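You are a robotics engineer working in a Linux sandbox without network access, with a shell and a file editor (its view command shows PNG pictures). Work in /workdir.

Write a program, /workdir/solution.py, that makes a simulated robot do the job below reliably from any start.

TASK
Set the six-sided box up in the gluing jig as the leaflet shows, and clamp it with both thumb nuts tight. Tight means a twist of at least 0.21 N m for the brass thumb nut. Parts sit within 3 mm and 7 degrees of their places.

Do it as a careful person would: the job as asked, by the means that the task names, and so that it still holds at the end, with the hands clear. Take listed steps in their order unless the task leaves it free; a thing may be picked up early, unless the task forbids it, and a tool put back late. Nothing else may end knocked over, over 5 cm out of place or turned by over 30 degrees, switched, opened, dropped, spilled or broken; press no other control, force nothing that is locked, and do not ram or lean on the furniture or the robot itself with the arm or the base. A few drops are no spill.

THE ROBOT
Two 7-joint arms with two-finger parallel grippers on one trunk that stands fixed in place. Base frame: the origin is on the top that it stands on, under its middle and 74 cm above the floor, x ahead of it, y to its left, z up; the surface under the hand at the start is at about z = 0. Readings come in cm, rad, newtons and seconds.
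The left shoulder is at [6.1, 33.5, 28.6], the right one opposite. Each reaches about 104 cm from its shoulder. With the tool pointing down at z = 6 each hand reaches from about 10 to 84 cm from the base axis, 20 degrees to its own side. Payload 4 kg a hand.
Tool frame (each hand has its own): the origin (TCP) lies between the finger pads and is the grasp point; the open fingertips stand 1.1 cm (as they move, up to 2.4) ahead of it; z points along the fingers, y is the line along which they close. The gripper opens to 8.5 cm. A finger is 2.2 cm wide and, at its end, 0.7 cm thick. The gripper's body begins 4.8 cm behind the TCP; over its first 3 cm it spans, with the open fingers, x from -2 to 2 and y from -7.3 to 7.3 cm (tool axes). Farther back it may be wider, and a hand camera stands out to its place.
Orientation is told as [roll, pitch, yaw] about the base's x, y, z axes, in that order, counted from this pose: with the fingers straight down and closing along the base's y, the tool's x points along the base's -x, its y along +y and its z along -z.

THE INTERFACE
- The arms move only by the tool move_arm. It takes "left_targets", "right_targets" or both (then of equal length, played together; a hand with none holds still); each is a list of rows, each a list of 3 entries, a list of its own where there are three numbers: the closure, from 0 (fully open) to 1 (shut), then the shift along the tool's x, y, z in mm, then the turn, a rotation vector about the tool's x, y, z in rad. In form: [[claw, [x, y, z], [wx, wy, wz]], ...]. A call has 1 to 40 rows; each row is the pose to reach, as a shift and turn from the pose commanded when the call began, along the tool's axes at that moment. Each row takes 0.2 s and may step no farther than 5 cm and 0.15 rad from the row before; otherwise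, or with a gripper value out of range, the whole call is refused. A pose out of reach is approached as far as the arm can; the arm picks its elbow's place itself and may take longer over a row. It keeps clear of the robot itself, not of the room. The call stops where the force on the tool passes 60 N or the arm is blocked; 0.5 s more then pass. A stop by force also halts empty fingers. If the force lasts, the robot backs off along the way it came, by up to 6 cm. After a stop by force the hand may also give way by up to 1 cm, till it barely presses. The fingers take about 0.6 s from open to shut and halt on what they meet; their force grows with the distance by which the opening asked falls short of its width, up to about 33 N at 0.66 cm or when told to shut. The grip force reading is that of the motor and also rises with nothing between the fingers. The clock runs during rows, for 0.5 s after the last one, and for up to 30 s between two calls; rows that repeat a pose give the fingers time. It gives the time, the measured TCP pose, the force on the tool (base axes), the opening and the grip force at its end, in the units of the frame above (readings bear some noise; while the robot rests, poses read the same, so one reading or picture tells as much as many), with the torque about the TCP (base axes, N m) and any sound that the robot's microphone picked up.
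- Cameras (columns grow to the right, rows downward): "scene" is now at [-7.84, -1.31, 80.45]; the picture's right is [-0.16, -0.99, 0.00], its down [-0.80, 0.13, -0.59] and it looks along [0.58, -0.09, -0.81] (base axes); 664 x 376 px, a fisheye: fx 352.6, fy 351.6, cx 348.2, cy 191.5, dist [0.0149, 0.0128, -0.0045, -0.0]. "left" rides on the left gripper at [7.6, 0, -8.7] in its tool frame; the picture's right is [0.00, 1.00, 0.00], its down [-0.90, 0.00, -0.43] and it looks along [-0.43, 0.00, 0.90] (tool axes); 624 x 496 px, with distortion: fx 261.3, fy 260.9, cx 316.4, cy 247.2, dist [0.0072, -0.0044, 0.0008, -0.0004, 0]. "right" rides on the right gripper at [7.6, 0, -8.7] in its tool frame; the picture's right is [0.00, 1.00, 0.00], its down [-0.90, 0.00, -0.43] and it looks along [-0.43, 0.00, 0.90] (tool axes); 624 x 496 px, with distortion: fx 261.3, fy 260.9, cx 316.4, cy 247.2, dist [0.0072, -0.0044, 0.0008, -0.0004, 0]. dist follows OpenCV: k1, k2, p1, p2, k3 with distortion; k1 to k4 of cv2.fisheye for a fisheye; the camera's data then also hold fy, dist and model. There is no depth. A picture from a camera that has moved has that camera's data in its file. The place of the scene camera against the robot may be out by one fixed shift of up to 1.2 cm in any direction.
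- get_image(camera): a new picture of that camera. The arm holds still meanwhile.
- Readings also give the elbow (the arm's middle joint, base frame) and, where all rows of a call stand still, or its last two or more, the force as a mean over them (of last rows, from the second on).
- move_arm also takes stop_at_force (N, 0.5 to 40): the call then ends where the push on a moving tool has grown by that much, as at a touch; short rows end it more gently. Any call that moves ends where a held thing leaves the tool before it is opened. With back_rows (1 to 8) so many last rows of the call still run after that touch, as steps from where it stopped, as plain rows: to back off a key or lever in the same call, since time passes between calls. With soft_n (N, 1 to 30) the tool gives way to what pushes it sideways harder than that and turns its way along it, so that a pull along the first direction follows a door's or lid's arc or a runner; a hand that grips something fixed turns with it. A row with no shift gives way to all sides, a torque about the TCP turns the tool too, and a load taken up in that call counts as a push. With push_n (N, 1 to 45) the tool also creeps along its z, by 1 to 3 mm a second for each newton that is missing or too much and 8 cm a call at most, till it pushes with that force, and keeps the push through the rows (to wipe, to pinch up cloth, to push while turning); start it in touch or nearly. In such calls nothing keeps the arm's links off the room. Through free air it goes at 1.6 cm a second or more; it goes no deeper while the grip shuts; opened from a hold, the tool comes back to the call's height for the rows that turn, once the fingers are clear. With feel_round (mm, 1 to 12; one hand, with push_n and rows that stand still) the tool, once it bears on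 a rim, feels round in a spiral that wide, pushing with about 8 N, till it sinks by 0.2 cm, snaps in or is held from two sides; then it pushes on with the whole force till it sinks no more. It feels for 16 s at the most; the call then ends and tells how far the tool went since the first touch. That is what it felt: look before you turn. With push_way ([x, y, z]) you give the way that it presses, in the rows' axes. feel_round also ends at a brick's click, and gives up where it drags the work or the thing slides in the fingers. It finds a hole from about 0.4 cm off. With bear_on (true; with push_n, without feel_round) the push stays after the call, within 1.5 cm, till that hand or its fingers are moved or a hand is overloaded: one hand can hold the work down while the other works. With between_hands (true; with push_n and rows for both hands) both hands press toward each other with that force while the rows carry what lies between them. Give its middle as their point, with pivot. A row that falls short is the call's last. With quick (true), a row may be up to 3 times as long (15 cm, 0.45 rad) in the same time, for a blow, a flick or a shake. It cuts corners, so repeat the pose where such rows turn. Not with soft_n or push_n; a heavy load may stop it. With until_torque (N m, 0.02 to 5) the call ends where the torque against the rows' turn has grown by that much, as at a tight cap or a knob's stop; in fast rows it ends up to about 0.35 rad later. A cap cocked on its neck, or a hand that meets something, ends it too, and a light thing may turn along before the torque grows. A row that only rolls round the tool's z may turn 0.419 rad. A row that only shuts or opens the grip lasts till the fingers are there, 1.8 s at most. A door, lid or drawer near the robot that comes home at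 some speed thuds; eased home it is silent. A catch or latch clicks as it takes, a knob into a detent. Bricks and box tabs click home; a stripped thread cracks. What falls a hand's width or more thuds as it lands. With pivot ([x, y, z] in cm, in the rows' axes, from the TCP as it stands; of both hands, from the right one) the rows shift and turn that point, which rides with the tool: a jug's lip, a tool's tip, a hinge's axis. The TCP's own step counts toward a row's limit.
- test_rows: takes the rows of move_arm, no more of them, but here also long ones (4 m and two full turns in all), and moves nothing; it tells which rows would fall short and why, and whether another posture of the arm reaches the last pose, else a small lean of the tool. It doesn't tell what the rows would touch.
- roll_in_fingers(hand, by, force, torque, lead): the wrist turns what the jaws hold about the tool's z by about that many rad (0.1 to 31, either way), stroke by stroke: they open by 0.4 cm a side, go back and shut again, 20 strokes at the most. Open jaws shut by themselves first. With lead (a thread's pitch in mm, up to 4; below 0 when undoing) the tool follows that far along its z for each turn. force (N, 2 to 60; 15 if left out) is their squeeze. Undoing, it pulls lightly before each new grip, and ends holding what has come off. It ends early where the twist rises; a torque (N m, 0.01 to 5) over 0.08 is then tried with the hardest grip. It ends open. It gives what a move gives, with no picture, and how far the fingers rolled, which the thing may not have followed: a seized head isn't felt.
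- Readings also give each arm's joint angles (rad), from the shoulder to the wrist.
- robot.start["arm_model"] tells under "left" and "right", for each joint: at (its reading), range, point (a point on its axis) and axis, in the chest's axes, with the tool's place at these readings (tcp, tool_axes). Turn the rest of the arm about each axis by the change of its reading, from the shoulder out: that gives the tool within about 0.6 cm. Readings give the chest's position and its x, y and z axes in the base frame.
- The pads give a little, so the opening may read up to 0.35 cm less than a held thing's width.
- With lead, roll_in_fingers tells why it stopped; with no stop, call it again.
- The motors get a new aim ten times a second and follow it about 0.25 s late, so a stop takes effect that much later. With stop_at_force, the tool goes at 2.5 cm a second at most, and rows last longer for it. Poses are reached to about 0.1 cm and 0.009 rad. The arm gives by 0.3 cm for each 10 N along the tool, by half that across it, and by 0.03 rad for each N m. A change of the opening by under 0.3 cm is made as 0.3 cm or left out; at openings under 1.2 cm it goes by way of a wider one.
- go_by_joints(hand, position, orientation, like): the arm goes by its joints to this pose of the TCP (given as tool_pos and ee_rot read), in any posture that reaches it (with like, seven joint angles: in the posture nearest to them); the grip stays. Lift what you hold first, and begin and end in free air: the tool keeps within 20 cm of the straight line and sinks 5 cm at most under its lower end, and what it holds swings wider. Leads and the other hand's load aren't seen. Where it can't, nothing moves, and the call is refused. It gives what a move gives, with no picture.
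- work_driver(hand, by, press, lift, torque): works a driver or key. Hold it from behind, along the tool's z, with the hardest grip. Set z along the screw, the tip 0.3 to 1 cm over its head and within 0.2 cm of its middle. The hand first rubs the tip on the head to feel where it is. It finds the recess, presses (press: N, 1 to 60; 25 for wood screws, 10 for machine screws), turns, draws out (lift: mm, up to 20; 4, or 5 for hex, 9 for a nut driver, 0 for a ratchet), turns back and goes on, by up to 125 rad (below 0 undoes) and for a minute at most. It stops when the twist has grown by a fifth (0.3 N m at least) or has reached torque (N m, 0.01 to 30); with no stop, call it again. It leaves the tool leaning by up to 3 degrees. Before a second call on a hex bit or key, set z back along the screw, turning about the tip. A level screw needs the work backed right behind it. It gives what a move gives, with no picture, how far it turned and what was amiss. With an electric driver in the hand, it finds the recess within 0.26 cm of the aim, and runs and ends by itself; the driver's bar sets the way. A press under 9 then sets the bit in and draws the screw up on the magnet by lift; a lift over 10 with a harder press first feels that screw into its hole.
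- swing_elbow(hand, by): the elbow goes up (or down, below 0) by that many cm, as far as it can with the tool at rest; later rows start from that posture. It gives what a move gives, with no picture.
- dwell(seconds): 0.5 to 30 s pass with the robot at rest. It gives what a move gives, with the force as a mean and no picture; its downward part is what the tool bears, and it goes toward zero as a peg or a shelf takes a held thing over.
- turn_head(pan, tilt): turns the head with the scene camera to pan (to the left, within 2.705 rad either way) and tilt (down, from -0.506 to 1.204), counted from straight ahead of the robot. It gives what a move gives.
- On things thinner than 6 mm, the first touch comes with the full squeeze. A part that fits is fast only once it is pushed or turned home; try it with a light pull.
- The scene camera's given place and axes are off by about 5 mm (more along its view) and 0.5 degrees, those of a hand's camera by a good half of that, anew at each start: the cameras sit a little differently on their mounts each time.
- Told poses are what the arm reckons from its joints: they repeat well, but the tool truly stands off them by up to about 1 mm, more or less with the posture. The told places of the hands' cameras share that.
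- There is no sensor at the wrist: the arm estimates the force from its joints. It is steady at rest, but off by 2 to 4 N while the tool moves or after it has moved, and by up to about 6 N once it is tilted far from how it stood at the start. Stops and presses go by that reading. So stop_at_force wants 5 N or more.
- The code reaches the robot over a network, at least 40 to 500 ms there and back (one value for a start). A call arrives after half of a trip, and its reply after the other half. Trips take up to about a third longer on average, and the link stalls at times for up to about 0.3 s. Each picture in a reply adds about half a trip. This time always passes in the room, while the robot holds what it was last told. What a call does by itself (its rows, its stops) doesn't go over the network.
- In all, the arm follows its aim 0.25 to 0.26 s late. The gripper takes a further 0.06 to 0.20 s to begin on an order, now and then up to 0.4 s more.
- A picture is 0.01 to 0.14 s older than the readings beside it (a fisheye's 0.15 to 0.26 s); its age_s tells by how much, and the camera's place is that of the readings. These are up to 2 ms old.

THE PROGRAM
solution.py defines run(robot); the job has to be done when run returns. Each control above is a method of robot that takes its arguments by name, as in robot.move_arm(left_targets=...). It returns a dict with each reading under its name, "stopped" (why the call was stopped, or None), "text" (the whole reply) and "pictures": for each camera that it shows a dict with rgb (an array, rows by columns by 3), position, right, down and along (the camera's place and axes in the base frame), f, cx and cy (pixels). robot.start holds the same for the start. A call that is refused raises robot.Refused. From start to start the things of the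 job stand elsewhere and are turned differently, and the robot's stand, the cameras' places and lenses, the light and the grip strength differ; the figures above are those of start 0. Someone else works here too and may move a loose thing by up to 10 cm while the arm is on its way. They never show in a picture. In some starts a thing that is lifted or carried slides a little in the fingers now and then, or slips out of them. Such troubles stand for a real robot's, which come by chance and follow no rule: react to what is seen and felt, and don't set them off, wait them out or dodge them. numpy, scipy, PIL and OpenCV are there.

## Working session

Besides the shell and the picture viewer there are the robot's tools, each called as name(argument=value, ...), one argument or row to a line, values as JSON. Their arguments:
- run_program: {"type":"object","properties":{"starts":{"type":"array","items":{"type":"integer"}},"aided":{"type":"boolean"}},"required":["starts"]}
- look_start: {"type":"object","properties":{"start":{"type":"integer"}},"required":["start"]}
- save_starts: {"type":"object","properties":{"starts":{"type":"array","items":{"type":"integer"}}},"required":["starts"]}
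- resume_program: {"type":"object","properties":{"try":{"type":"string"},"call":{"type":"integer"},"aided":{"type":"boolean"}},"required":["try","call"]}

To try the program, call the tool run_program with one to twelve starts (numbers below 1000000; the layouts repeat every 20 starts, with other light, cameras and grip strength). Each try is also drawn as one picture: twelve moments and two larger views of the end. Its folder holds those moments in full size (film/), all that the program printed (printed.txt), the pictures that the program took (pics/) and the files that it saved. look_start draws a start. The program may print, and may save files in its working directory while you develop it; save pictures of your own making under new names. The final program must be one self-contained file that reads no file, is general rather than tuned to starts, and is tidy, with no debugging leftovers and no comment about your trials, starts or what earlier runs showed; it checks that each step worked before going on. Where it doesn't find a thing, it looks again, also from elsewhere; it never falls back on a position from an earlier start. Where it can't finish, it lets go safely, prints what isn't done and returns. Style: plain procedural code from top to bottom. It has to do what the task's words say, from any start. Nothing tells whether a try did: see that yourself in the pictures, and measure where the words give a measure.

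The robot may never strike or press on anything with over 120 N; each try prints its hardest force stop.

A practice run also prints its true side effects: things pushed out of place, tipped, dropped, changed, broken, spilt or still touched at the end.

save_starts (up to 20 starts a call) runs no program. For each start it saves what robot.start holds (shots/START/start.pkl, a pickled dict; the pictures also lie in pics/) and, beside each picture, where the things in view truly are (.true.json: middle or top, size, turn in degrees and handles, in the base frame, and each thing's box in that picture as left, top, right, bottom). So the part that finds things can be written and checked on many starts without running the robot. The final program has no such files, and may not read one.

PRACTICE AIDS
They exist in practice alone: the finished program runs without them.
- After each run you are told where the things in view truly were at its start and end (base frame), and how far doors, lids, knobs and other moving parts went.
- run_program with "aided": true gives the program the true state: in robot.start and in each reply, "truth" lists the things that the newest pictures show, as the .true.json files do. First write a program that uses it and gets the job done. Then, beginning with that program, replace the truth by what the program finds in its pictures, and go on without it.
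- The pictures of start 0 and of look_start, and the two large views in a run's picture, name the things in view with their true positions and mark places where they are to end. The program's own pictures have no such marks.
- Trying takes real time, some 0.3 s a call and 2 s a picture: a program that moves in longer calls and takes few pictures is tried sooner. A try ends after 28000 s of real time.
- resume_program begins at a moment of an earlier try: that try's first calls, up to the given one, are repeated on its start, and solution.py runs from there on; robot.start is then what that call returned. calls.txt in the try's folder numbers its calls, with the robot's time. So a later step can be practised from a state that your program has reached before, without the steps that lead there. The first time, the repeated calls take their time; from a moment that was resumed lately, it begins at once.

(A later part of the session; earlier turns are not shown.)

run_program(
  starts=[100,104,105,107,109,110,111,113,115,116,118,119],
  aided=false,
)

```text
start 100: the program ran to its end; ended at 1580 s after 547 calls; force stops 0; side effects: none; picture: runs/037_start100/film.png
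truly, at the start (base frame, cm): small wall board middle [31.0, 13.5, 2.9], turned -90.0 degrees; small wall board middle [34.6, 13.5, 2.9], turned -90.0 degrees; small wall board middle [38.2, 13.5, 2.9], turned -90.0 degrees; small wall board middle [41.8, 13.5, 2.9], turned -90.0 degrees; small wall board middle [45.4, 13.5, 2.9], turned -90.0 degrees; small wall board middle [49.0, 13.5, 2.9], turned -90.0 degrees; red corner block middle [19.4, -4.8, 2.8], turned -33.0 degrees; red corner block middle [37.0, -46.7, 2.8], turned 114.0 degrees; red corner block middle [29.1, -27.5, 2.8], turned 129.0 degrees; red corner block middle [25.4, -1.6, 2.8], turned -174.0 degrees; red corner block middle [25.5, -44.2, 2.8], turned 141.0 degrees; red corner block middle [23.4, -19.6, 2.8], turned -117.0 degrees; six-sided bottom board middle [33.0, 27.5, 5.9], turned 180.0 degrees; pressing pad middle [49.7, 29.4, 1.5], turned 166.0 degrees; green clamp bar middle [56.5, -42.5, 0.7], turned -54.0 degrees; brass thumb nut middle [40.6, -30.7, 0.9], turned 72.0 degrees
truly, at the end (base frame, cm): small wall board middle [32.5, -3.5, 3.4], turned -121.0 degrees; small wall board middle [32.5, -8.6, 3.4], turned 120.0 degrees; small wall board middle [41.5, -3.5, 3.4], turned -60.0 degrees; small wall board middle [41.4, -8.6, 3.4], turned -120.0 degrees; small wall board middle [37.0, -11.2, 3.4], turned 0.0 degrees; red corner block middle [43.9, -6.0, 4.0], turned 0.0 degrees; red corner block middle [40.4, -12.0, 4.0], turned -60.0 degrees; red corner block middle [33.6, 0.0, 4.0], turned 121.0 degrees; red corner block middle [40.4, 0.0, 4.0], turned 60.0 degrees; red corner block middle [30.1, -6.0, 4.0], turned -180.0 degrees; red corner block middle [33.5, -12.0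, 4.0], turned -119.0 degrees; six-sided bottom board middle [37.0, -6.0, 5.8], turned 30.0 degrees; pressing pad middle [37.0, -6.0, 7.4], turned 150.0 degrees; green clamp bar middle [37.1, -6.0, 9.6], turned 90.0 degrees; brass thumb nut middle [37.0, 3.8, 11.1], turned -91.0 degrees; brass thumb nut middle [37.0, -15.8, 11.1], turned -97.0 degrees
The box is set up and both nuts are tight.

start 104: the program ran to its end; ended at 2347 s after 867 calls; force stops 0; side effects: none; picture: runs/037_start104/film.png
truly, at the start (base frame, cm): small wall board middle [26.0, 28.5, 2.9], turned -90.0 degrees; small wall board middle [29.6, 28.5, 2.9], turned -90.0 degrees; small wall board middle [33.2, 28.5, 2.9], turned -90.0 degrees; small wall board middle [36.8, 28.5, 2.9], turned -90.0 degrees; small wall board middle [40.4, 28.5, 2.9], turned -90.0 degrees; small wall board middle [44.0, 28.5, 2.9], turned -90.0 degrees; red corner block middle [19.6, -27.8, 2.8], turned -175.0 degrees; red corner block middle [29.6, -19.5, 2.8], turned 156.0 degrees; red corner block middle [19.2, -9.0, 2.8], turned 103.0 degrees; red corner block middle [27.7, -8.2, 2.8], turned 129.0 degrees; red corner block middle [34.4, -13.3, 2.8], turned -9.0 degrees; red corner block middle [45.5, -26.5, 2.8], turned -85.0 degrees; six-sided bottom board middle [28.0, 42.5, 5.9], turned -180.0 degrees; pressing pad middle [49.3, 42.8, 1.5], turned 5.0 degrees; green clamp bar middle [51.4, -19.7, 0.7], turned -2.0 degrees; brass thumb nut middle [50.1, -36.8, 0.9], turned -147.0 degrees
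truly, at the end (base frame, cm): small wall board middle [36.5, 6.5, 3.4], turned 60.0 degrees; small wall board middle [27.5, 6.4, 3.4], turned -60.0 degrees; small wall board middle [32.0, 3.9, 3.4], turned 0.0 degrees; small wall board middle [36.4, 11.5, 3.4], turned -60.0 degrees; red corner block middle [28.5, 3.0, 4.0], turned -119.0 degrees; red corner block middle [28.6, 15.0, 4.0], turned 119.0 degrees; red corner block middle [25.1, 9.0, 4.0], turned 179.0 degrees; red corner block middle [35.4, 15.0, 4.0], turned 60.0 degrees; red corner block middle [38.9, 9.0, 4.0], turned 0.0 degrees; red corner block middle [35.5, 3.0, 4.0], turned -60.0 degrees; six-sided bottom board middle [31.9, 9.0, 5.8], turned 30.0 degrees; pressing pad middle [32.0, 9.0, 7.4], turned -30.0 degrees; green clamp bar middle [31.9, 9.1, 9.6], turned 90.0 degrees; brass thumb nut middle [32.0, -0.8, 11.1], turned -87.0 degrees; brass thumb nut middle [32.0, 18.8, 11.1], turned 74.0 degrees; small iron weight middle [36.5, 56.1, 2.2], turned -90.0 degrees
The box is set up and both nuts are tight.

start 105: the program ran to its end; ended at 1589 s after 529 calls; force stops 0; side effects: none; picture: runs/037_start105/film.png
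truly, at the start (base frame, cm): small wall board middle [31.0, 28.5, 2.9], turned -90.0 degrees; small wall board middle [34.6, 28.5, 2.9], turned -90.0 degrees; small wall board middle [38.2, 28.5, 2.9], turned -90.0 degrees; small wall board middle [41.8, 28.5, 2.9], turned -90.0 degrees; small wall board middle [45.4, 28.5, 2.9], turned -90.0 degrees; small wall board middle [49.0, 28.5, 2.9], turned -90.0 degrees; red corner block middle [40.8, -5.4, 2.8], turned 72.0 degrees; red corner block middle [31.6, -8.7, 2.8], turned -128.0 degrees; red corner block middle [24.1, 10.4, 2.8], turned -1.0 degrees; red corner block middle [44.2, -11.9, 2.8], turned -173.0 degrees; red corner block middle [38.4, -14.3, 2.8], turned -132.0 degrees; red corner block middle [46.4, -21.0, 2.8], turned 90.0 degrees; six-sided bottom board middle [33.0, 42.5, 5.9], turned 180.0 degrees; pressing pad middle [50.5, 42.4, 1.5], turned -110.0 degrees; green clamp bar middle [63.5, -20.8, 0.7], turned 141.0 degrees; brass thumb nut middle [11.9, -19.5, 0.9], turned -53.0 degrees
truly, at the end (base frame, cm): small wall board middle [41.5, 6.4, 3.4], turned -120.0 degrees; small wall board middle [41.4, 11.6, 3.4], turned -60.0 degrees; small wall board middle [32.5, 6.4, 3.4], turned -60.0 degrees; small wall board middle [37.0, 3.9, 3.4], turned 0.0 degrees; red corner block middle [40.5, 15.0, 4.0], turned 60.0 degrees; red corner block middle [40.5, 3.0, 4.0], turned -60.0 degrees; red corner block middle [43.9, 9.0, 4.0], turned 0.0 degrees; red corner block middle [33.5, 3.0, 4.0], turned -120.0 degrees; red corner block middle [33.6, 15.0, 4.0], turned 120.0 degrees; red corner block middle [30.1, 9.0, 4.0], turned 180.0 degrees; six-sided bottom board middle [36.9, 8.9,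 5.8], turned 30.0 degrees; pressing pad middle [37.0, 8.9, 7.4], turned -150.0 degrees; green clamp bar middle [37.0, 9.0, 9.6], turned -90.0 degrees; brass thumb nut middle [37.0, 18.8, 11.1], turned 46.0 degrees; brass thumb nut middle [37.0, -0.8, 11.1], turned 139.0 degrees; small iron weight middle [41.5, 56.1, 2.2], turned -90.0 degrees
The box is set up and both nuts are tight.

start 107: the program ran to its end; ended at 1728 s after 564 calls; force stops 0; side effects: none; picture: runs/037_start107/film.png
truly, at the start (base frame, cm): small wall board middle [21.0, 8.5, 2.9], turned -90.0 degrees; small wall board middle [24.6, 8.5, 2.9], turned -90.0 degrees; small wall board middle [28.2, 8.5, 2.9], turned -90.0 degrees; small wall board middle [31.8, 8.5, 2.9], turned -90.0 degrees; small wall board middle [35.4, 8.5, 2.9], turned -90.0 degrees; small wall board middle [39.0, 8.5, 2.9], turned -90.0 degrees; red corner block middle [19.3, -58.9, 2.8], turned 22.0 degrees; red corner block middle [22.8, -27.2, 2.8], turned 143.0 degrees; red corner block middle [32.4, -25.6, 2.8], turned -3.0 degrees; red corner block middle [25.8, -49.2, 2.8], turned 87.0 degrees; red corner block middle [7.5, -11.7, 2.8], turned -105.0 degrees; six-sided bottom board middle [23.0, 22.5, 5.9], turned 180.0 degrees; pressing pad middle [42.5, 22.8, 1.5], turned -100.0 degrees; green clamp bar middle [34.9, -36.5, 0.7], turned -3.0 degrees; leaflet middle [52.9, -11.0, 13.3], turned -90.0 degrees
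truly, at the end (base frame, cm): small wall board middle [31.5, -8.4, 3.4], turned -60.0 degrees; small wall board middle [31.5, -13.5, 3.4], turned -120.0 degrees; small wall board middle [22.6, -8.4, 3.4], turned -120.0 degrees; small wall board middle [27.0, -16.2, 3.4], turned 0.0 degrees; red corner block middle [30.4, -5.0, 4.0], turned 60.0 degrees; red corner block middle [20.1, -11.1, 4.0], turned 178.0 degrees; red corner block middle [33.9, -11.0, 4.0], turned 0.0 degrees; red corner block middle [23.6, -5.0, 4.0], turned 120.0 degrees; red corner block middle [30.5, -17.0, 4.0], turned -60.0 degrees; red corner block middle [23.5, -17.0, 4.0], turned -120.0 degrees; six-sided bottom board middle [27.0, -11.1, 5.8], turned 30.0 degrees; pressing pad middle [27.0, -11.0, 7.4], turned -150.0 degrees; green clamp bar middle [27.0, -10.9, 9.6], turned 90.0 degrees; brass thumb nut middle [27.0, -20.8, 11.1], turned 32.0 degrees; brass thumb nut middle [27.0, -1.2, 11.1], turned 5.0 degrees; grey floor board middle [41.5, 40.0, 6.1], turned 0.0 degrees
The box is set up and both nuts are tight.

start 109: the program ran to its end; ended at 1576 s after 504 calls; force stops 0; side effects: none; picture: runs/037_start109/film.png
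truly, at the start (base frame, cm): small wall board middle [26.0, 28.5, 2.9], turned -90.0 degrees; small wall board middle [29.6, 28.5, 2.9], turned -90.0 degrees; small wall board middle [33.2, 28.5, 2.9], turned -90.0 degrees; small wall board middle [36.8, 28.5, 2.9], turned -90.0 degrees; small wall board middle [40.4, 28.5, 2.9], turned -90.0 degrees; small wall board middle [44.0, 28.5, 2.9], turned -90.0 degrees; red corner block middle [41.5, -20.9, 2.8], turned -128.0 degrees; red corner block middle [19.4, 4.5, 2.8], turned 130.0 degrees; red corner block middle [29.8, -11.8, 2.8], turned 143.0 degrees; red corner block middle [23.7, -7.1, 2.8], turned 81.0 degrees; red corner block middle [37.1, -13.5, 2.8], turned 73.0 degrees; red corner block middle [37.7, -7.1, 2.8], turned -125.0 degrees; six-sided bottom board middle [28.0, 42.5, 5.9], turned 180.0 degrees; pressing pad middle [37.3, 39.9, 1.5], turned 98.0 degrees; green clamp bar middle [43.2, -29.3, 0.7], turned -171.0 degrees; brass thumb nut middle [26.3, -35.6, 0.9], turned 19.0 degrees
truly, at the end (base frame, cm): small wall board middle [32.0, 3.8, 3.4], turned 0.0 degrees; small wall board middle [36.4, 6.4, 3.4], turned 60.0 degrees; small wall board middle [27.5, 6.4, 3.4], turned -60.0 degrees; red corner block middle [35.5, 3.0, 4.0], turned -60.0 degrees; red corner block middle [35.5, 15.0, 4.0], turned 60.0 degrees; red corner block middle [25.1, 9.0, 4.0], turned 180.0 degrees; red corner block middle [38.9, 9.0, 4.0], turned 0.0 degrees; red corner block middle [28.5, 3.0, 4.0], turned -120.0 degrees; red corner block middle [28.5, 14.9, 4.0], turned 120.0 degrees; six-sided bottom board middle [32.0, 9.0, 5.8], turned 30.0 degrees; pressing pad middle [32.0, 9.0, 7.4], turned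 30.0 degrees; green clamp bar middle [32.0, 9.1, 9.6], turned -90.0 degrees; brass thumb nut middle [32.0, 18.8, 11.1], turned 124.0 degrees; brass thumb nut middle [32.0, -0.8, 11.1], turned 95.0 degrees; small iron weight middle [36.5, 56.1, 2.2], turned -90.0 degrees; grey floor board middle [46.5, 60.0, 6.1], turned 0.0 degrees
The box is set up and both nuts are tight.

start 110: the program ran to its end; ended at 1632 s after 511 calls; force stops 0; side effects: none; picture: runs/037_start110/film.png
truly, at the start (base frame, cm): small wall board middle [31.0, 18.5, 2.9], turned -90.0 degrees; small wall board middle [34.6, 18.5, 2.9], turned -90.0 degrees; small wall board middle [38.2, 18.5, 2.9], turned -90.0 degrees; small wall board middle [41.8, 18.5, 2.9], turned -90.0 degrees; small wall board middle [45.4, 18.5, 2.9], turned -90.0 degrees; small wall board middle [49.0, 18.5, 2.9], turned -90.0 degrees; red corner block middle [15.7, -36.0, 2.8], turned 45.0 degrees; red corner block middle [52.7, -30.9, 2.8], turned 146.0 degrees; red corner block middle [27.6, -38.0, 2.8], turned -64.0 degrees; red corner block middle [23.5, -21.9, 2.8], turned -63.0 degrees; red corner block middle [29.2, -15.1, 2.8], turned 88.0 degrees; red corner block middle [29.4, -28.8, 2.8], turned -115.0 degrees; six-sided bottom board middle [33.0, 32.5, 5.9], turned 180.0 degrees; pressing pad middle [57.5, 32.2, 1.5], turned -106.0 degrees; green clamp bar middle [43.3, -25.8, 0.7], turned 112.0 degrees; brass thumb nut middle [17.9, -25.1, 0.9], turned 125.0 degrees
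truly, at the end (base frame, cm): small wall board middle [37.0, -6.2, 3.4], turned 0.0 degrees; small wall board middle [41.4, -3.6, 3.4], turned -120.0 degrees; small wall board middle [32.5, -3.6, 3.4], turned 120.0 degrees; small wall board middle [41.5, 1.5, 3.4], turned -60.0 degrees; small wall board middle [32.5, 1.5, 3.4], turned -120.0 degrees; red corner block middle [40.4, -7.0, 4.0], turned -60.0 degrees; red corner block middle [40.4, 4.9, 4.0], turned 60.0 degrees; red corner block middle [30.1, -1.0, 4.0], turned 180.0 degrees; red corner block middle [33.5, -7.0, 4.0], turned -119.0 degrees; red corner block middle [43.9, -1.0, 4.0], turned 0.0 degrees; red corner block middle [33.5, 5.0, 4.0], turned 119.0 degrees; six-sided bottom board middle [36.9, -1.0, 5.8], turned 30.0 degrees; pressing pad middle [37.0, -1.0, 7.4], turned -150.0 degrees; green clamp bar middle [37.0, -1.0, 9.6], turned -90.0 degrees; brass thumb nut middle [37.0, 8.8, 11.1], turned -132.0 degrees; brass thumb nut middle [37.0, -10.8, 11.1], turned -29.0 degrees
The box is set up and both nuts are tight.

start 111: the program ran to its end; ended at 1481 s after 551 calls; force stops 0; side effects: none; picture: runs/037_start111/film.png
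truly, at the start (base frame, cm): small wall board middle [31.0, 28.5, 2.9], turned -90.0 degrees; small wall board middle [34.6, 28.5, 2.9], turned -90.0 degrees; small wall board middle [38.2, 28.5, 2.9], turned -90.0 degrees; small wall board middle [41.8, 28.5, 2.9], turned -90.0 degrees; small wall board middle [45.4, 28.5, 2.9], turned -90.0 degrees; small wall board middle [49.0, 28.5, 2.9], turned -90.0 degrees; red corner block middle [15.7, 10.9, 2.8], turned 90.0 degrees; red corner block middle [49.1, 5.6, 2.8], turned -55.0 degrees; red corner block middle [39.8, -8.8, 2.8], turned -88.0 degrees; red corner block middle [21.3, -36.0, 2.8], turned -50.0 degrees; red corner block middle [24.5, -9.2, 2.8], turned 16.0 degrees; red corner block middle [18.4, -1.9, 2.8], turned -122.0 degrees; six-sided bottom board middle [33.0, 42.5, 5.9], turned -180.0 degrees; pressing pad middle [52.6, 42.6, 1.5], turned 21.0 degrees; green clamp bar middle [46.8, -21.9, 0.7], turned -29.0 degrees; brass thumb nut middle [31.2, -35.6, 0.9], turned 31.0 degrees
truly, at the end (base frame, cm): small wall board middle [32.5, 6.4, 3.4], turned -60.0 degrees; small wall board middle [37.0, 3.8, 3.4], turned 0.0 degrees; small wall board middle [41.5, 11.5, 3.4], turned -60.0 degrees; small wall board middle [41.4, 6.5, 3.4], turned -120.0 degrees; red corner block middle [33.5, 3.0, 4.0], turned -119.0 degrees; red corner block middle [43.9, 9.0, 4.0], turned 0.0 degrees; red corner block middle [30.1, 9.0, 4.0], turned 179.0 degrees; red corner block middle [40.4, 3.0, 4.0], turned -60.0 degrees; red corner block middle [40.5, 15.0, 4.0], turned 60.0 degrees; red corner block middle [33.6, 15.0, 4.0], turned 120.0 degrees; six-sided bottom board middle [36.9, 8.9, 5.8],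 turned 30.0 degrees; pressing pad middle [37.1, 8.9, 7.4], turned -30.0 degrees; green clamp bar middle [37.0, 9.1, 9.6], turned 90.0 degrees; brass thumb nut middle [37.0, -0.8, 11.1], turned 105.0 degrees; brass thumb nut middle [37.0, 18.8, 11.1], turned -110.0 degrees; small iron weight middle [41.5, 56.1, 2.2], turned -90.0 degrees
The box is set up and both nuts are tight.

start 113: the program ran to its end; ended at 1485 s after 533 calls; force stops 0; side effects: none; picture: runs/037_start113/film.png
truly, at the start (base frame, cm): small wall board middle [31.0, 18.5, 2.9], turned -90.0 degrees; small wall board middle [34.6, 18.5, 2.9], turned -90.0 degrees; small wall board middle [38.2, 18.5, 2.9], turned -90.0 degrees; small wall board middle [41.8, 18.5, 2.9], turned -90.0 degrees; small wall board middle [45.4, 18.5, 2.9], turned -90.0 degrees; small wall board middle [49.0, 18.5, 2.9], turned -90.0 degrees; red corner block middle [65.1, -30.6, 2.8], turned -174.0 degrees; red corner block middle [39.5, -46.5, 2.8], turned -43.0 degrees; red corner block middle [49.8, -44.4, 2.8], turned -46.0 degrees; red corner block middle [38.8, -26.3, 2.8], turned 165.0 degrees; red corner block middle [19.5, 3.6, 2.8], turned -65.0 degrees; red corner block middle [21.7, -48.2, 2.8], turned -21.0 degrees; six-sided bottom board middle [33.0, 32.5, 5.9], turned 180.0 degrees; pressing pad middle [44.3, 32.9, 1.5], turned -20.0 degrees; green clamp bar middle [35.7, -34.6, 0.7], turned 3.0 degrees; brass thumb nut middle [32.1, -27.2, 0.9], turned -176.0 degrees
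truly, at the end (base frame, cm): small wall board middle [37.0, -6.1, 3.4], turned 0.0 degrees; small wall board middle [41.5, -3.6, 3.4], turned -120.0 degrees; small wall board middle [32.5, -3.6, 3.4], turned 120.0 degrees; small wall board middle [32.6, 1.6, 3.4], turned -120.0 degrees; red corner block middle [40.4, -7.0, 4.0], turned -60.0 degrees; red corner block middle [33.6, 5.0, 4.0], turned 120.0 degrees; red corner block middle [43.9, -1.0, 4.0], turned 0.0 degrees; red corner block middle [40.4, 4.9, 4.0], turned 60.0 degrees; red corner block middle [30.1, -1.0, 4.0], turned 178.0 degrees; red corner block middle [33.5, -7.0, 4.0], turned -120.0 degrees; six-sided bottom board middle [37.0, -1.0, 5.8], turned 30.0 degrees; pressing pad middle [37.1, -1.0, 7.4], turned -90.0 degrees; green clamp bar middle [37.0, -1.0, 9.6], turned 90.0 degrees; brass thumb nut middle [37.0, -10.8, 11.1], turned -118.0 degrees; brass thumb nut middle [37.0, 8.8, 11.1], turned -178.0 degrees; brass spacer middle [31.5, 49.6, 1.9], turned -90.0 degrees
The box is set up and both nuts are tight.

start 115: the program ran to its end; ended at 1633 s after 580 calls; force stops 0; side effects: none; picture: runs/037_start115/film.png
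truly, at the start (base frame, cm): small wall board middle [26.0, 23.5, 2.9], turned -90.0 degrees; small wall board middle [29.6, 23.5, 2.9], turned -90.0 degrees; small wall board middle [33.2, 23.5, 2.9], turned -90.0 degrees; small wall board middle [36.8, 23.5, 2.9], turned -90.0 degrees; small wall board middle [40.4, 23.5, 2.9], turned -90.0 degrees; small wall board middle [44.0, 23.5, 2.9], turned -90.0 degrees; red corner block middle [25.3, -11.9, 2.8], turned 25.0 degrees; red corner block middle [33.3, -45.6, 2.8], turned -13.0 degrees; red corner block middle [24.3, -21.9, 2.8], turned -161.0 degrees; red corner block middle [34.0, -32.6, 2.8], turned 100.0 degrees; red corner block middle [45.9, -44.5, 2.8], turned -76.0 degrees; red corner block middle [38.1, -14.2, 2.8], turned -10.0 degrees; six-sided bottom board middle [28.0, 37.5, 5.9], turned -180.0 degrees; pressing pad middle [45.6, 38.5, 1.5], turned -167.0 degrees; green clamp bar middle [49.3, -30.6, 0.7], turned -12.0 degrees; brass thumb nut middle [5.6, -22.6, 0.9], turned 177.0 degrees
truly, at the end (base frame, cm): small wall board middle [36.5, 1.4, 3.4], turned 60.0 degrees; small wall board middle [32.0, -1.1, 3.4], turned 0.0 degrees; small wall board middle [27.5, 1.4, 3.4], turned 120.0 degrees; red corner block middle [35.5, -2.0, 4.0], turned -60.0 degrees; red corner block middle [28.5, -2.0, 4.0], turned -120.0 degrees; red corner block middle [28.6, 10.0, 4.0], turned 120.0 degrees; red corner block middle [25.1, 4.0, 4.0], turned 180.0 degrees; red corner block middle [38.9, 4.0, 4.0], turned 0.0 degrees; red corner block middle [35.5, 10.0, 4.0], turned 61.0 degrees; six-sided bottom board middle [32.0, 4.0, 5.8], turned 30.0 degrees; pressing pad middle [32.0, 4.0, 7.4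], turned 150.0 degrees; green clamp bar middle [32.1, 4.1, 9.6], turned 90.0 degrees; brass thumb nut middle [32.0, 13.8, 11.1], turned 49.0 degrees; brass thumb nut middle [32.0, -5.8, 11.1], turned 152.0 degrees; small iron weight middle [36.5, 51.1, 2.2], turned -90.0 degrees; grey floor board middle [46.5, 55.0, 6.1], turned 0.0 degrees
The box is set up and both nuts are tight.

start 116: the program ran to its end; ended at 2096 s after 780 calls; force stops 0; side effects: none; picture: runs/037_start116/film.png
truly, at the start (base frame, cm): small wall board middle [21.0, 18.5, 2.9], turned -90.0 degrees; small wall board middle [24.6, 18.5, 2.9], turned -90.0 degrees; small wall board middle [28.2, 18.5, 2.9], turned -90.0 degrees; small wall board middle [31.8, 18.5, 2.9], turned -90.0 degrees; small wall board middle [35.4, 18.5, 2.9], turned -90.0 degrees; small wall board middle [39.0, 18.5, 2.9], turned -90.0 degrees; red corner block middle [11.4, -2.5, 2.8], turned 41.0 degrees; red corner block middle [30.6, -51.3, 2.8], turned 122.0 degrees; red corner block middle [43.0, -30.7, 2.8], turned -140.0 degrees; red corner block middle [29.2, -27.6, 2.8], turned -95.0 degrees; red corner block middle [34.2, -32.0, 2.8], turned 76.0 degrees; red corner block middle [25.5, -42.9, 2.8], turned 101.0 degrees; six-sided bottom board middle [23.0, 32.5, 5.9], turned 180.0 degrees; pressing pad middle [39.1, 33.8, 1.5], turned 95.0 degrees; green clamp bar middle [18.5, -17.5, 0.7], turned -11.0 degrees; brass thumb nut middle [14.4, -30.3, 0.9], turned 131.0 degrees
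truly, at the end (base frame, cm): small wall board middle [27.0, -6.2, 3.4], turned 0.0 degrees; small wall board middle [31.4, -3.6, 3.4], turned 60.0 degrees; small wall board middle [31.4, 1.6, 3.4], turned -60.0 degrees; small wall board middle [27.0, 4.1, 3.4], turned 180.0 degrees; red corner block middle [30.4, -7.0, 4.0], turned -59.0 degrees; red corner block middle [20.1, -1.0, 4.0], turned 180.0 degrees; red corner block middle [23.5, -7.0, 4.0], turned -119.0 degrees; red corner block middle [30.5, 5.0, 4.0], turned 60.0 degrees; red corner block middle [33.9, -1.0, 4.0], turned -3.0 degrees; red corner block middle [23.5, 5.0, 4.0], turned 119.0 degrees; six-sided bottom board middle [26.9, -1.0, 5.8], turned 90.0 degrees; pressing pad middle [26.8, -1.0, 7.4], turned 30.0 degrees; green clamp bar middle [34.5, 5.2, 5.3], turned -104.0 degrees; brass thumb nut middle [14.4, -30.3, 0.9], turned 131.0 degrees; brass thumb nut middle [35.2, -17.5, 0.9], turned -155.0 degrees; grey floor board middle [41.5, 50.0, 6.1], turned 0.0 degrees
Not done: setting bar 1 in its place and the steps after it.

start 118: the program ran to its end; ended at 1496 s after 538 calls; force stops 0; side effects: none; picture: runs/037_start118/film.png
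truly, at the start (base frame, cm): small wall board middle [31.0, 18.5, 2.9], turned -90.0 degrees; small wall board middle [34.6, 18.5, 2.9], turned -90.0 degrees; small wall board middle [38.2, 18.5, 2.9], turned -90.0 degrees; small wall board middle [41.8, 18.5, 2.9], turned -90.0 degrees; small wall board middle [45.4, 18.5, 2.9], turned -90.0 degrees; small wall board middle [49.0, 18.5, 2.9], turned -90.0 degrees; red corner block middle [41.1, -17.0, 2.8], turned 140.0 degrees; red corner block middle [48.4, -37.0, 2.8], turned 5.0 degrees; red corner block middle [29.6, -16.5, 2.8], turned 112.0 degrees; red corner block middle [31.7, -29.4, 2.8], turned -133.0 degrees; red corner block middle [22.8, -6.4, 2.8], turned 172.0 degrees; red corner block middle [38.8, -28.8, 2.8], turned -144.0 degrees; six-sided bottom board middle [33.0, 32.5, 5.9], turned 180.0 degrees; pressing pad middle [41.4, 30.2, 1.5], turned 86.0 degrees; green clamp bar middle [57.7, -22.9, 0.7], turned 20.0 degrees; brass thumb nut middle [20.4, -18.8, 0.9], turned -70.0 degrees
truly, at the end (base frame, cm): small wall board middle [32.5, 1.6, 3.4], turned -120.0 degrees; small wall board middle [32.5, -3.6, 3.4], turned 120.0 degrees; small wall board middle [37.0, -6.1, 3.4], turned 0.0 degrees; small wall board middle [41.5, -3.6, 3.4], turned -120.0 degrees; red corner block middle [40.5, 5.0, 4.0], turned 60.0 degrees; red corner block middle [43.9, -1.0, 4.0], turned -1.0 degrees; red corner block middle [33.5, 5.0, 4.0], turned 120.0 degrees; red corner block middle [40.4, -7.0, 4.0], turned -60.0 degrees; red corner block middle [30.1, -1.0, 4.0], turned -179.0 degrees; red corner block middle [33.5, -7.0, 4.0], turned -121.0 degrees; six-sided bottom board middle [37.0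, -0.9, 5.8], turned 30.0 degrees; pressing pad middle [37.0, -1.0, 7.4], turned 30.0 degrees; green clamp bar middle [37.0, -0.9, 9.6], turned 90.0 degrees; brass thumb nut middle [37.0, -10.8, 11.1], turned 9.0 degrees; brass thumb nut middle [37.0, 8.8, 11.1], turned -7.0 degrees; brass spacer middle [31.5, 49.6, 1.9], turned -90.0 degrees
The box is set up and both nuts are tight.

start 119: the program ran to its end; ended at 1403 s after 478 calls; force stops 0; side effects: none; picture: runs/037_start119/film.png
truly, at the start (base frame, cm): small wall board middle [31.0, 8.5, 2.9], turned -90.0 degrees; small wall board middle [34.6, 8.5, 2.9], turned -90.0 degrees; small wall board middle [38.2, 8.5, 2.9], turned -90.0 degrees; small wall board middle [41.8, 8.5, 2.9], turned -90.0 degrees; small wall board middle [45.4, 8.5, 2.9], turned -90.0 degrees; small wall board middle [49.0, 8.5, 2.9], turned -90.0 degrees; red corner block middle [50.1, -29.1, 2.8], turned -97.0 degrees; red corner block middle [33.8, -36.9, 2.8], turned -19.0 degrees; red corner block middle [22.9, -24.3, 2.8], turned -128.0 degrees; red corner block middle [40.2, -29.5, 2.8], turned 90.0 degrees; red corner block middle [49.0, -10.1, 2.8], turned 83.0 degrees; red corner block middle [42.0, -45.0, 2.8], turned -6.0 degrees; six-sided bottom board middle [33.0, 22.5, 5.9], turned 180.0 degrees; pressing pad middle [56.5, 20.8, 1.5], turned 125.0 degrees; green clamp bar middle [33.8, -61.6, 0.7], turned -166.0 degrees; brass thumb nut middle [60.7, -39.0, 0.9], turned 125.0 degrees
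truly, at the end (base frame, cm): small wall board middle [41.4, -13.6, 3.4], turned -120.0 degrees; small wall board middle [37.0, -16.2, 3.4], turned 0.0 degrees; small wall board middle [32.5, -8.4, 3.4], turned -121.0 degrees; small wall board middle [32.5, -13.6, 3.4], turned -60.0 degrees; small wall board middle [41.5, -8.4, 3.4], turned -60.0 degrees; red corner block middle [30.1, -11.0, 4.0], turned 179.0 degrees; red corner block middle [43.9, -11.0, 4.0], turned 0.0 degrees; red corner block middle [33.6, -5.0, 4.0], turned 120.0 degrees; red corner block middle [40.4, -5.0, 4.0], turned 60.0 degrees; red corner block middle [40.5, -17.0, 4.0], turned -60.0 degrees; red corner block middle [33.5, -17.0, 4.0], turned -119.0 degrees; six-sided bottom board middle [36.9, -11.0, 5.8], turned 30.0 degrees; pressing pad middle [37.0, -11.0, 7.4], turned 90.0 degrees; green clamp bar middle [37.0, -11.0, 9.6], turned -90.0 degrees; brass thumb nut middle [37.0, -1.2, 11.1], turned 63.0 degrees; brass thumb nut middle [37.0, -20.8, 11.1], turned -120.0 degrees
The box is set up and both nuts are tight.
```

View /workdir/runs/037_start116/film.png

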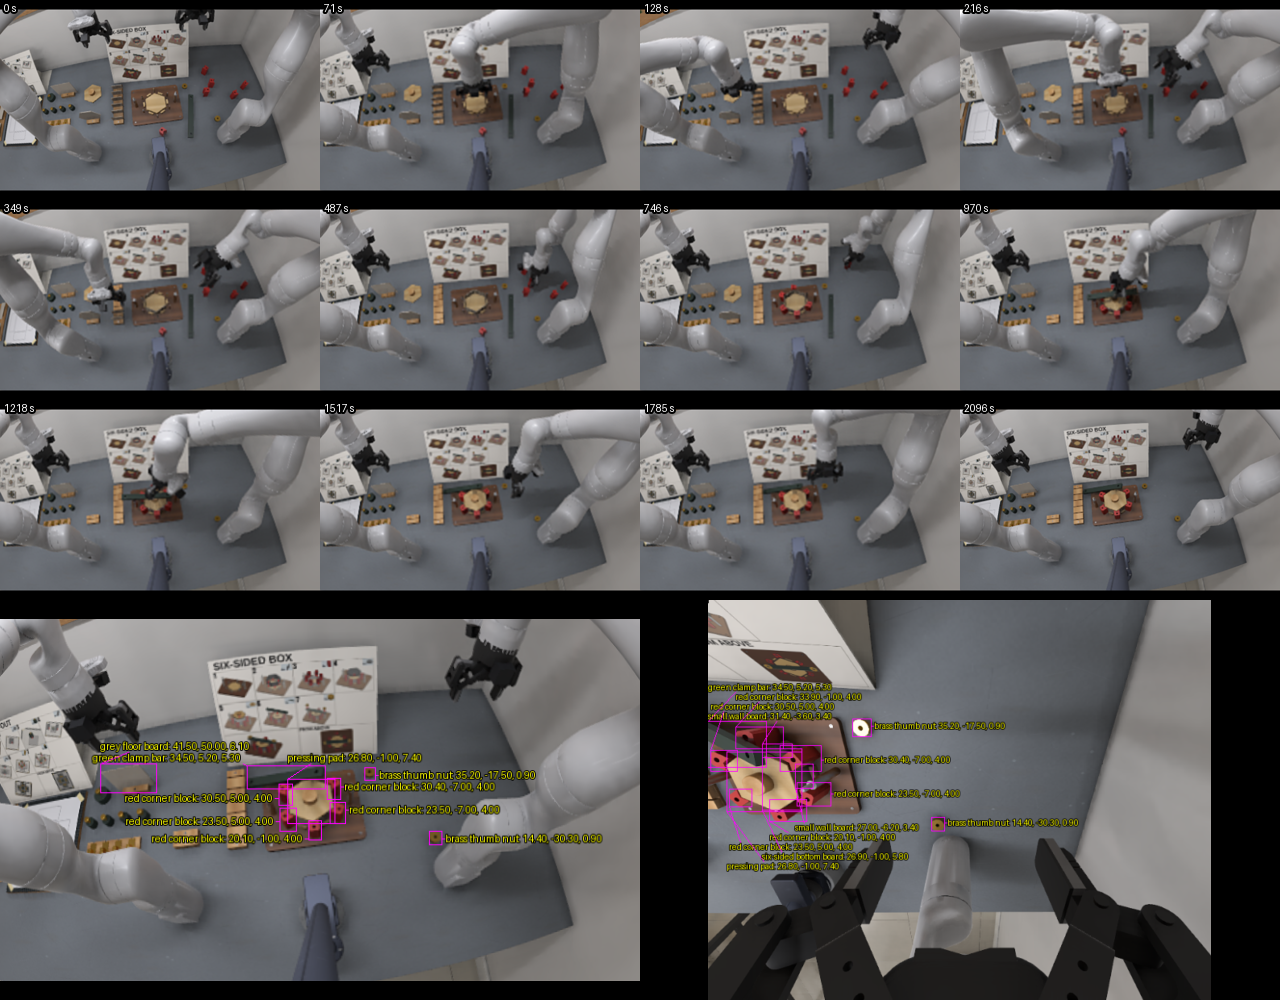

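```bash
cd /workdir && cat > cs.py <<'E'
import sys,re
# compact calls: cs.py RUN from to
run=sys.argv[1]; a,b=int(sys.argv[2]),int(sys.argv[3]); out=[]
for l in open(f"runs/{run}/calls.txt"):
    m=re.match(r"(\d+) ([\d.]+) s (\w+)",l)
    if m and a<=int(m[1])<=b:
        c={"move_arm":"m","go_by_joints":"j","get_image":"P","roll_in_fingers":"R"}[m[3]]
        out.append(f" P{m[1]}@{float(m[2]):.0f} " if c=="P" else c)
print("".join(out))
E
python3 cs.py 037_start116 300 800; ls runs/037_start116/pics | grep png | tail -75 | tr '\n' ' '; echo; python3 cs.py 037_start104 1 900; ls runs/037_start104/pics | grep png | tr '\n' ' '
```

```text
jj P302@706 mmmmmmjjj P312@723 mmmmmmj P320@739 mmmmmmjj P329@759 mmmmmm P336@774 jj P339@780 j P341@784 mmmmmmjjj P351@804 j P353@809 mmmmmmmmj P363@837 j P365@848 jj P368@857 mmmmmmjj P377@872 mmmmmm P384@882 jj P387@889 mmmmmmjj P396@906 mmmmmmmmmmmmmmmj P413@939 mmmmmmmmmmmmmmmj P430@972 mmmmmmmmmmmmmmmmjj P449@1014 mmmmmmj P457@1026 mmmmmmjj P466@1043 mmmmmmm P474@1058 j P476@1073 j P478@1084 j P480@1092 jmmmmmmj P489@1115 mmmmmmm P497@1129 j P499@1145 j P501@1156 j P503@1164 jmmmmmmj P512@1187 mmmmmmm P520@1202 j P522@1218 j P524@1229 j P526@1238 jmmmmmmmmmmj P539@1273 j P541@1278 j P543@1288 j P545@1294 j P547@1305 j P549@1311 j P551@1318 j P553@1323 jjj P557@1337 j P559@1354 j P561@1365 jj P564@1372 j P566@1376 j P568@1380 j P570@1385 jj P573@1392 j P575@1395 j P577@1400 j P579@1408 j P581@1414 j P583@1423 j P585@1430 j P587@1435 j P589@1439 jjj P593@1454 j P595@1473 j P597@1482 jj P600@1490 j P602@1493 j P604@1498 j P606@1502 jj P609@1509 j P611@1512 j P613@1518 j P615@1526 j P617@1531 j P619@1541 j P621@1548 j P623@1553 j P625@1557 jjj P629@1572 j P631@1591 j P633@1602 jj P636@1609 j P638@1612 j P640@1617 j P642@1622 jj P645@1628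 j P647@1632 j P649@1637 j P651@1645 j P653@1650 j P655@1660 j P657@1666 j P659@1671 j P661@1676 jjj P665@1691 j P667@1708 j P669@1720 jj P672@1727 j P674@1730 j P676@1735 j P678@1740 j P680@1745 jj P683@1786 j P685@1790 j P687@1799 j P689@1804 j P691@1814 j P693@1821 j P695@1826 j P697@1830 jjj P701@1844 j P703@1862 j P705@1872 jj P708@1879 j P710@1882 j P712@1887 j P714@1892 jj P717@1898 j P719@1902 j P721@1907 j P723@1915 j P725@1920 j P727@1930 j P729@1936 j P731@1944 j P733@1948 jjjjjjmj P742@1967 j P744@1984 j P746@1995 jj P749@2002 j P751@2005 j P753@2010 j P755@2014 jj P758@2021 j P760@2025 j P762@2030 j P764@2038 j P766@2043 j P768@2053 j P770@2060 j P772@2064 j P774@2069 jjj P778@2084 j
662_left.png 665_right.png 667_right.png 670_right.png 672_right.png 674_right.png 676_right.png 678_right.png 680_right.png 682_right.png 686_right.png 688_right.png 691_right.png 694_left.png 696_left.png 698_left.png 700_left.png 703_right.png 705_right.png 707_right.png 709_right.png 711_right.png 713_right.png 715_right.png 717_right.png 719_right.png 724_right.png 726_right.png 728_right.png 731_left.png 733_left.png 735_left.png 737_left.png 739_left.png 743_right.png 745_right.png 747_right.png 749_right.png 751_right.png 753_right.png 755_right.png 757_right.png 761_right.png 763_right.png 765_right.png 768_left.png 771_left.png 773_left.png 775_left.png 778_right.png 780_right.png 782_right.png 784_right.png 786_right.png 788_right.png 790_right.png 792_right.png 794_right.png 804_right.png 807_right.png 809_right.png 812_left.png 814_left.png 816_left.png 818_left.png 821_right.png 823_right.png 825_right.png 827_right.png 829_right.png 831_right.png 833_right.png 835_right.png 837_right.png 841_right.png 
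jjj P4@18 j P6@22 j P8@28 j P10@35 j P12@51 j P14@54 jj P17@66 j P19@69 j P21@75 j P23@81 j P25@97 j P27@100 j P29@106 j P31@111 j P33@118 jj P36@127 j P38@130 jjj P42@142 j P44@148 mmmmmmj P52@166 j P54@170 mmmmmmj P62@185 j P64@193 j P66@197 mmmmmmjj P75@215 j P77@217 mmmmmmmmmmmmmmmmmmmmmmmmmmj P105@270 j P107@276 j P109@284 jmmmmmmj P118@300 j P120@302 mmmmmmmmmmmmmmmj P137@337 j P139@338 mmmmmmmmmmmmmmmj P156@372 j P158@374 mmmmmmmmmmmmmmmmjjj P178@419 mmmmmmj P186@439 j P188@443 mmmmmmjj P197@459 j P199@462 mmmmmmj P207@477 j P209@480 j P211@486 mmmmmmjj P220@502 j P222@506 mmmmmmj P230@521 j P232@528 j P234@534 mmmmmmjj P243@554 j P245@557 mmmmmmjjj P255@576 jjj P259@586 j P261@590 mmmmmmjj P270@607 j P272@610 mmmmmmj P280@625 jj P283@629 j P285@632 mmmmmmjj P294@648 j P296@651 mmmmmmj P304@666 jj P307@672 mmmmmmjmmmj P319@691 j P321@697 j P323@707 mmmmmmmmj P333@722 j P335@727 j P337@740 mmmmmmj P345@753 mmmmmm P352@768 j P354@779 mmmmmmjj P363@798 mmmmmm P370@813 j P372@816 mmmmmmjjmmmj P385@837 j P387@842 j P389@862 mmmmmmjjj P399@878 mmmmmm P406@892 j P408@900 mmmmmmjmmmj P420@922 j P422@928 j P424@932 mmmmmmj P432@947 mmmmmm P439@963 jj P442@968 mmmmmmjjj P452@985 mmmmmm P459@1000 jj P462@1038 j P464@1053 mmmmmmjjj P474@1073 mmmmmjmj P483@1093 j P485@1103 mmmmmmjjjjjjm P499@1128 mmmmmmj P507@1144 mmmmmmmmmj P518@1162 j P520@1166 jj P523@1185 j P525@1190 mmmmmmjjj P535@1212 mmmmmmj P543@1229 mmmmmmmmj P553@1245 j P555@1250 j P557@1256 mmmmmmj P565@1272 mmmmmm P572@1288 jj P575@1300 j P577@1306 mmmmmmj P585@1327 j P587@1332 mmmmmmmmj P597@1367 j P599@1374 jj P602@1384 mmmmmmjj P611@1399 mmmmmm P618@1410 jj P621@1420 mmmmmmjjjjjjmj P636@1446 mmmmmm P643@1459 j P645@1463 mmmmmmj P653@1476 mmmmmmmmm P663@1497 jj P666@1510 mmmmmmj P674@1523 mmmmmmj P682@1536 mmmmmmjmmmj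 P694@1554 j P696@1559 jj P699@1604 j P701@1610 mmmmmmj P709@1624 mmmmmjmj P718@1670 jjj P722@1681 mmmmmmjjjjjjjjjjjjmj P743@1716 mmmmmjmj P752@1738 j P754@1742 mmmmmmjjjjjjjmj P770@1773 mmmmmmjjj P780@1797 mmmmmmjj P789@1814 mmmmmmmmm P799@1836 j P801@1846 mmRmmjm P809@1919 mmRmmjjm P818@1992 mmRRmjm P826@2047 j P828@2049 mmRmmjm P836@2123 mmRmmjm P844@2198 mmRRmjm P852@2305 j P854@2307 mmRRmjm P862@2343 j
000_left.png 000_right.png 000_scene.png 006_left.png 009_left.png 012_left.png 015_left.png 018_left.png 020_left.png 024_right.png 027_right.png 030_right.png 033_right.png 036_right.png 038_right.png 041_right.png 043_right.png 047_right.png 051_left.png 053_left.png 058_left.png 061_left.png 071_right.png 073_left.png 083_left.png 085_left.png 088_left.png 098_right.png 100_left.png 132_left.png 134_left.png 137_left.png 147_right.png 149_left.png 168_right.png 170_left.png 189_right.png 191_left.png 213_left.png 222_left.png 224_left.png 233_right.png 235_left.png 244_left.png 246_left.png 248_left.png 258_right.png 260_left.png 269_left.png 271_left.png 273_left.png 283_right.png 285_left.png 296_left.png 300_left.png 302_left.png 312_right.png 314_left.png 322_left.png 325_left.png 327_left.png 337_right.png 339_left.png 347_left.png 350_right.png 363_right.png 365_right.png 367_right.png 378_right.png 380_right.png 382_right.png 391_right.png 398_right.png 400_right.png 410_right.png 417_right.png 419_right.png 433_right.png 435_right.png 437_right.png 447_right.png 455_right.png 457_right.png 469_right.png 472_right.png 474_right.png 482_right.png 489_right.png 492_right.png 503_right.png 510_right.png 514_right.png 516_right.png 526_right.png 535_right.png 538_right.png 553_right.png 561_right.png 573_right.png 575_right.png 578_right.png 580_right.png 591_right.png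 599_right.png 609_right.png 611_right.png 613_right.png 621_right.png 629_right.png 632_left.png 634_left.png 642_right.png 644_left.png 655_left.png 657_left.png 660_left.png 669_left.png 676_left.png 679_right.png 696_right.png 703_right.png 705_right.png 713_right.png 724_right.png 727_right.png 735_right.png 743_right.png 755_right.png 757_right.png 761_right.png 763_right.png 771_right.png 780_right.png 784_right.png 807_right.png 816_right.png 818_right.png 835_right.png 846_right.png 855_right.png 865_right.png 867_right.png 876_right.png 885_right.png 894_right.png 896_right.png 904_right.png 913_right.png 921_right.png 924_right.png 932_right.png 
```

```bash
cd /workdir && cat > ps.py <<'E'
import sys,re,glob
from PIL import Image, ImageDraw
def files(run):
    calls=[int(l.split()[0]) for l in open(f"runs/{run}/calls.txt") if "get_image" in l]
    fs=[f for f in sorted(glob.glob(f"runs/{run}/pics/*.png")) if "/000_" not in f]
    assert len(fs)==len(calls),(len(fs),len(calls))
    return dict(zip(calls,fs))
if __name__=="__main__":
    F=files(sys.argv[1]); ns=[int(x) for x in sys.argv[2:]]; c=3
    W=Image.new('RGB',(520*c,413*((len(ns)+c-1)//c)))
    for k,n in enumerate(ns):
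        i=Image.open(F[n]).convert("RGB").resize((520,413)); ImageDraw.Draw(i).text((4,4),str(n),fill=(255,255,0),font_size=20); W.paste(i,(k%c*520,k//c*413))
    W.save('/workdir/v/a.png')
E
python3 ps.py 037_start116 387 396 413 430 449 457 466 474 476 489 512 520
```

```text
(no output)
```

View /workdir/v/a.png

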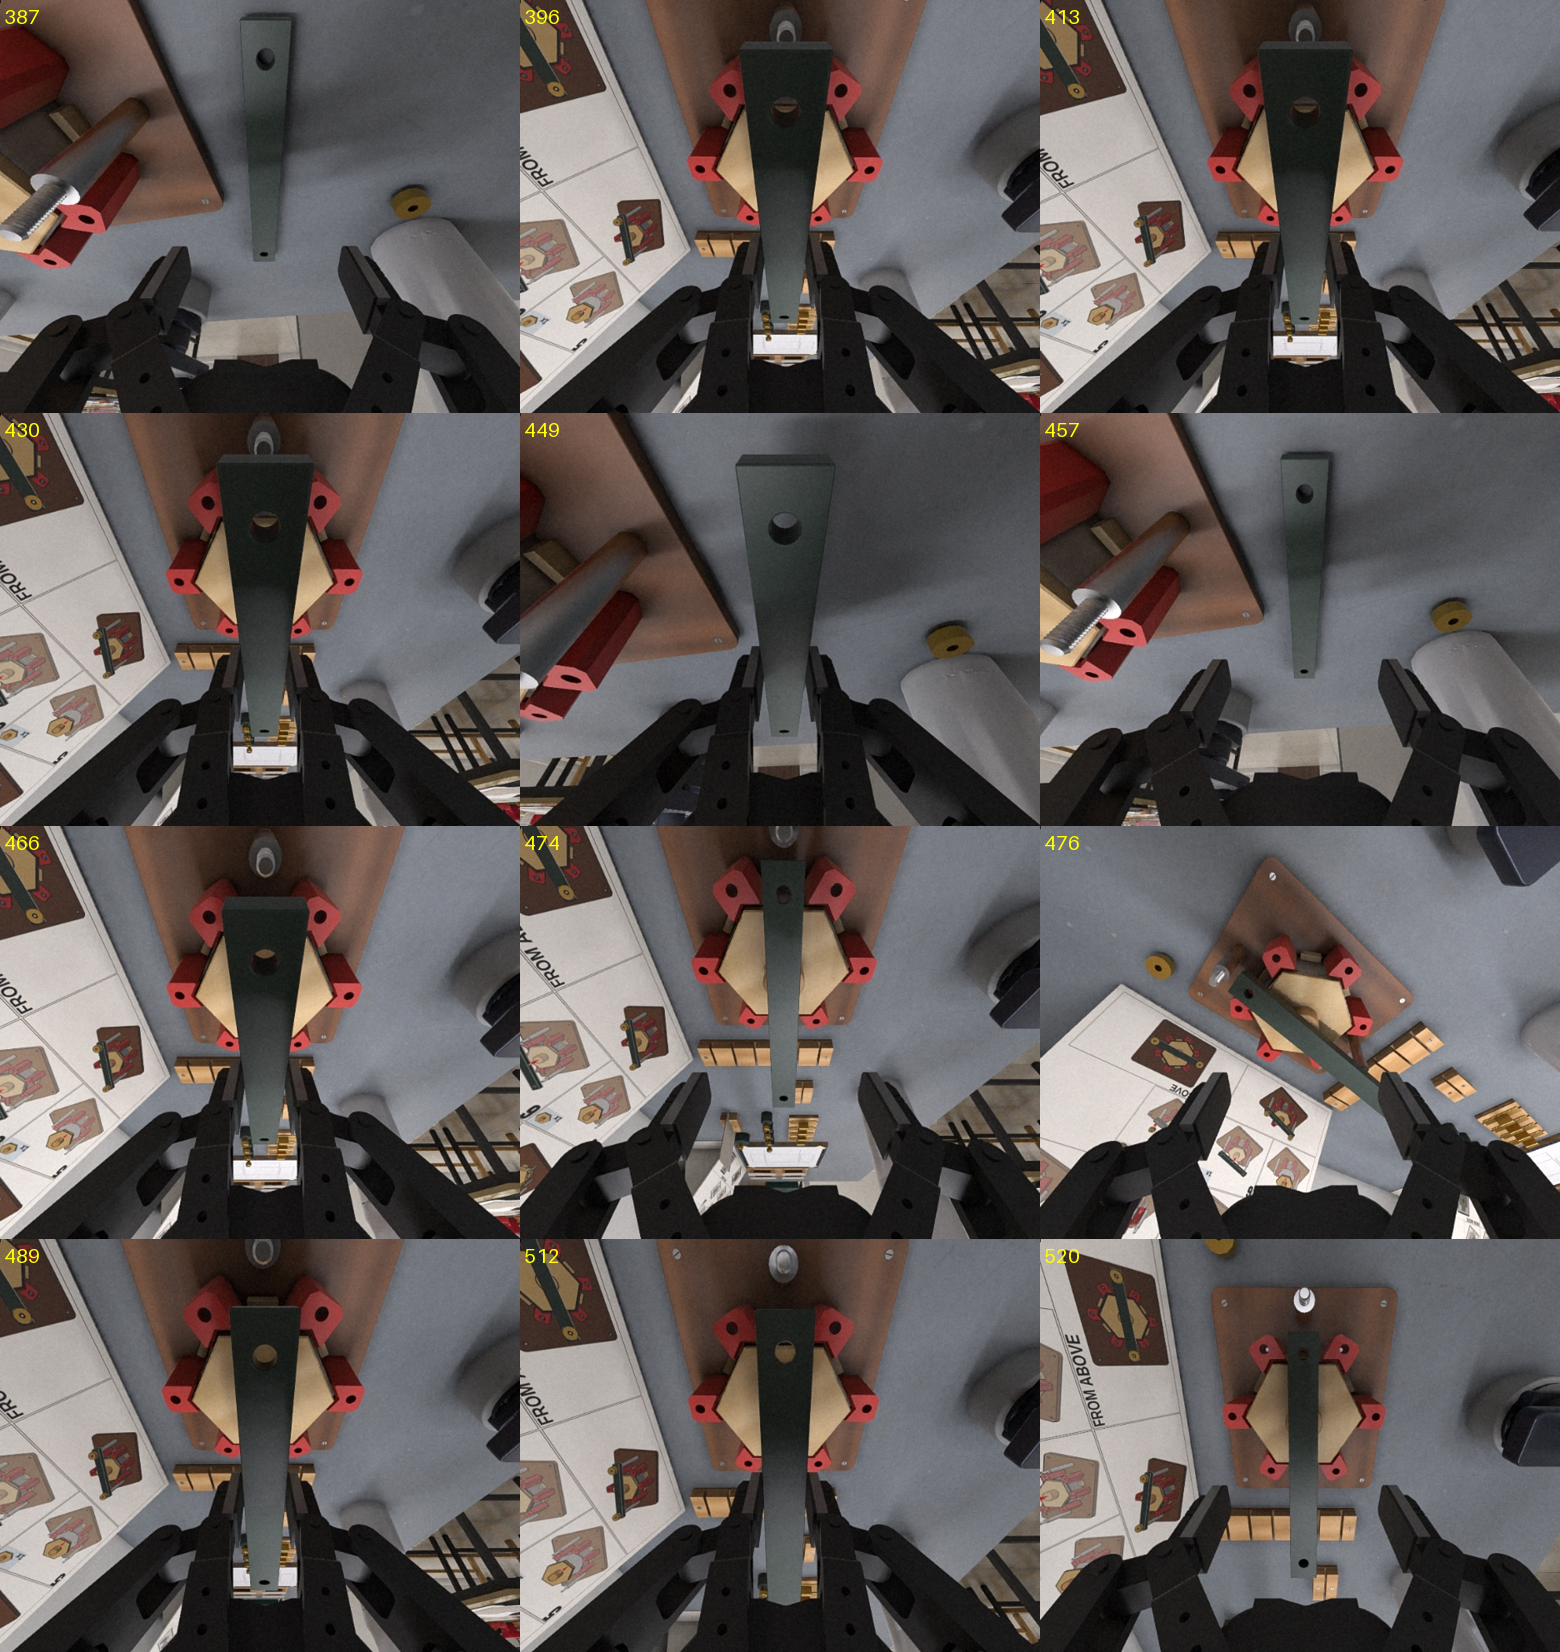

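save_starts(
  starts=[116,104],
)

```text
shots/116: start.pkl, pics/000_scene.true.json, pics/000_right.true.json, pics/000_left.true.json
shots/104: start.pkl, pics/000_scene.true.json, pics/000_right.true.json, pics/000_left.true.json
```

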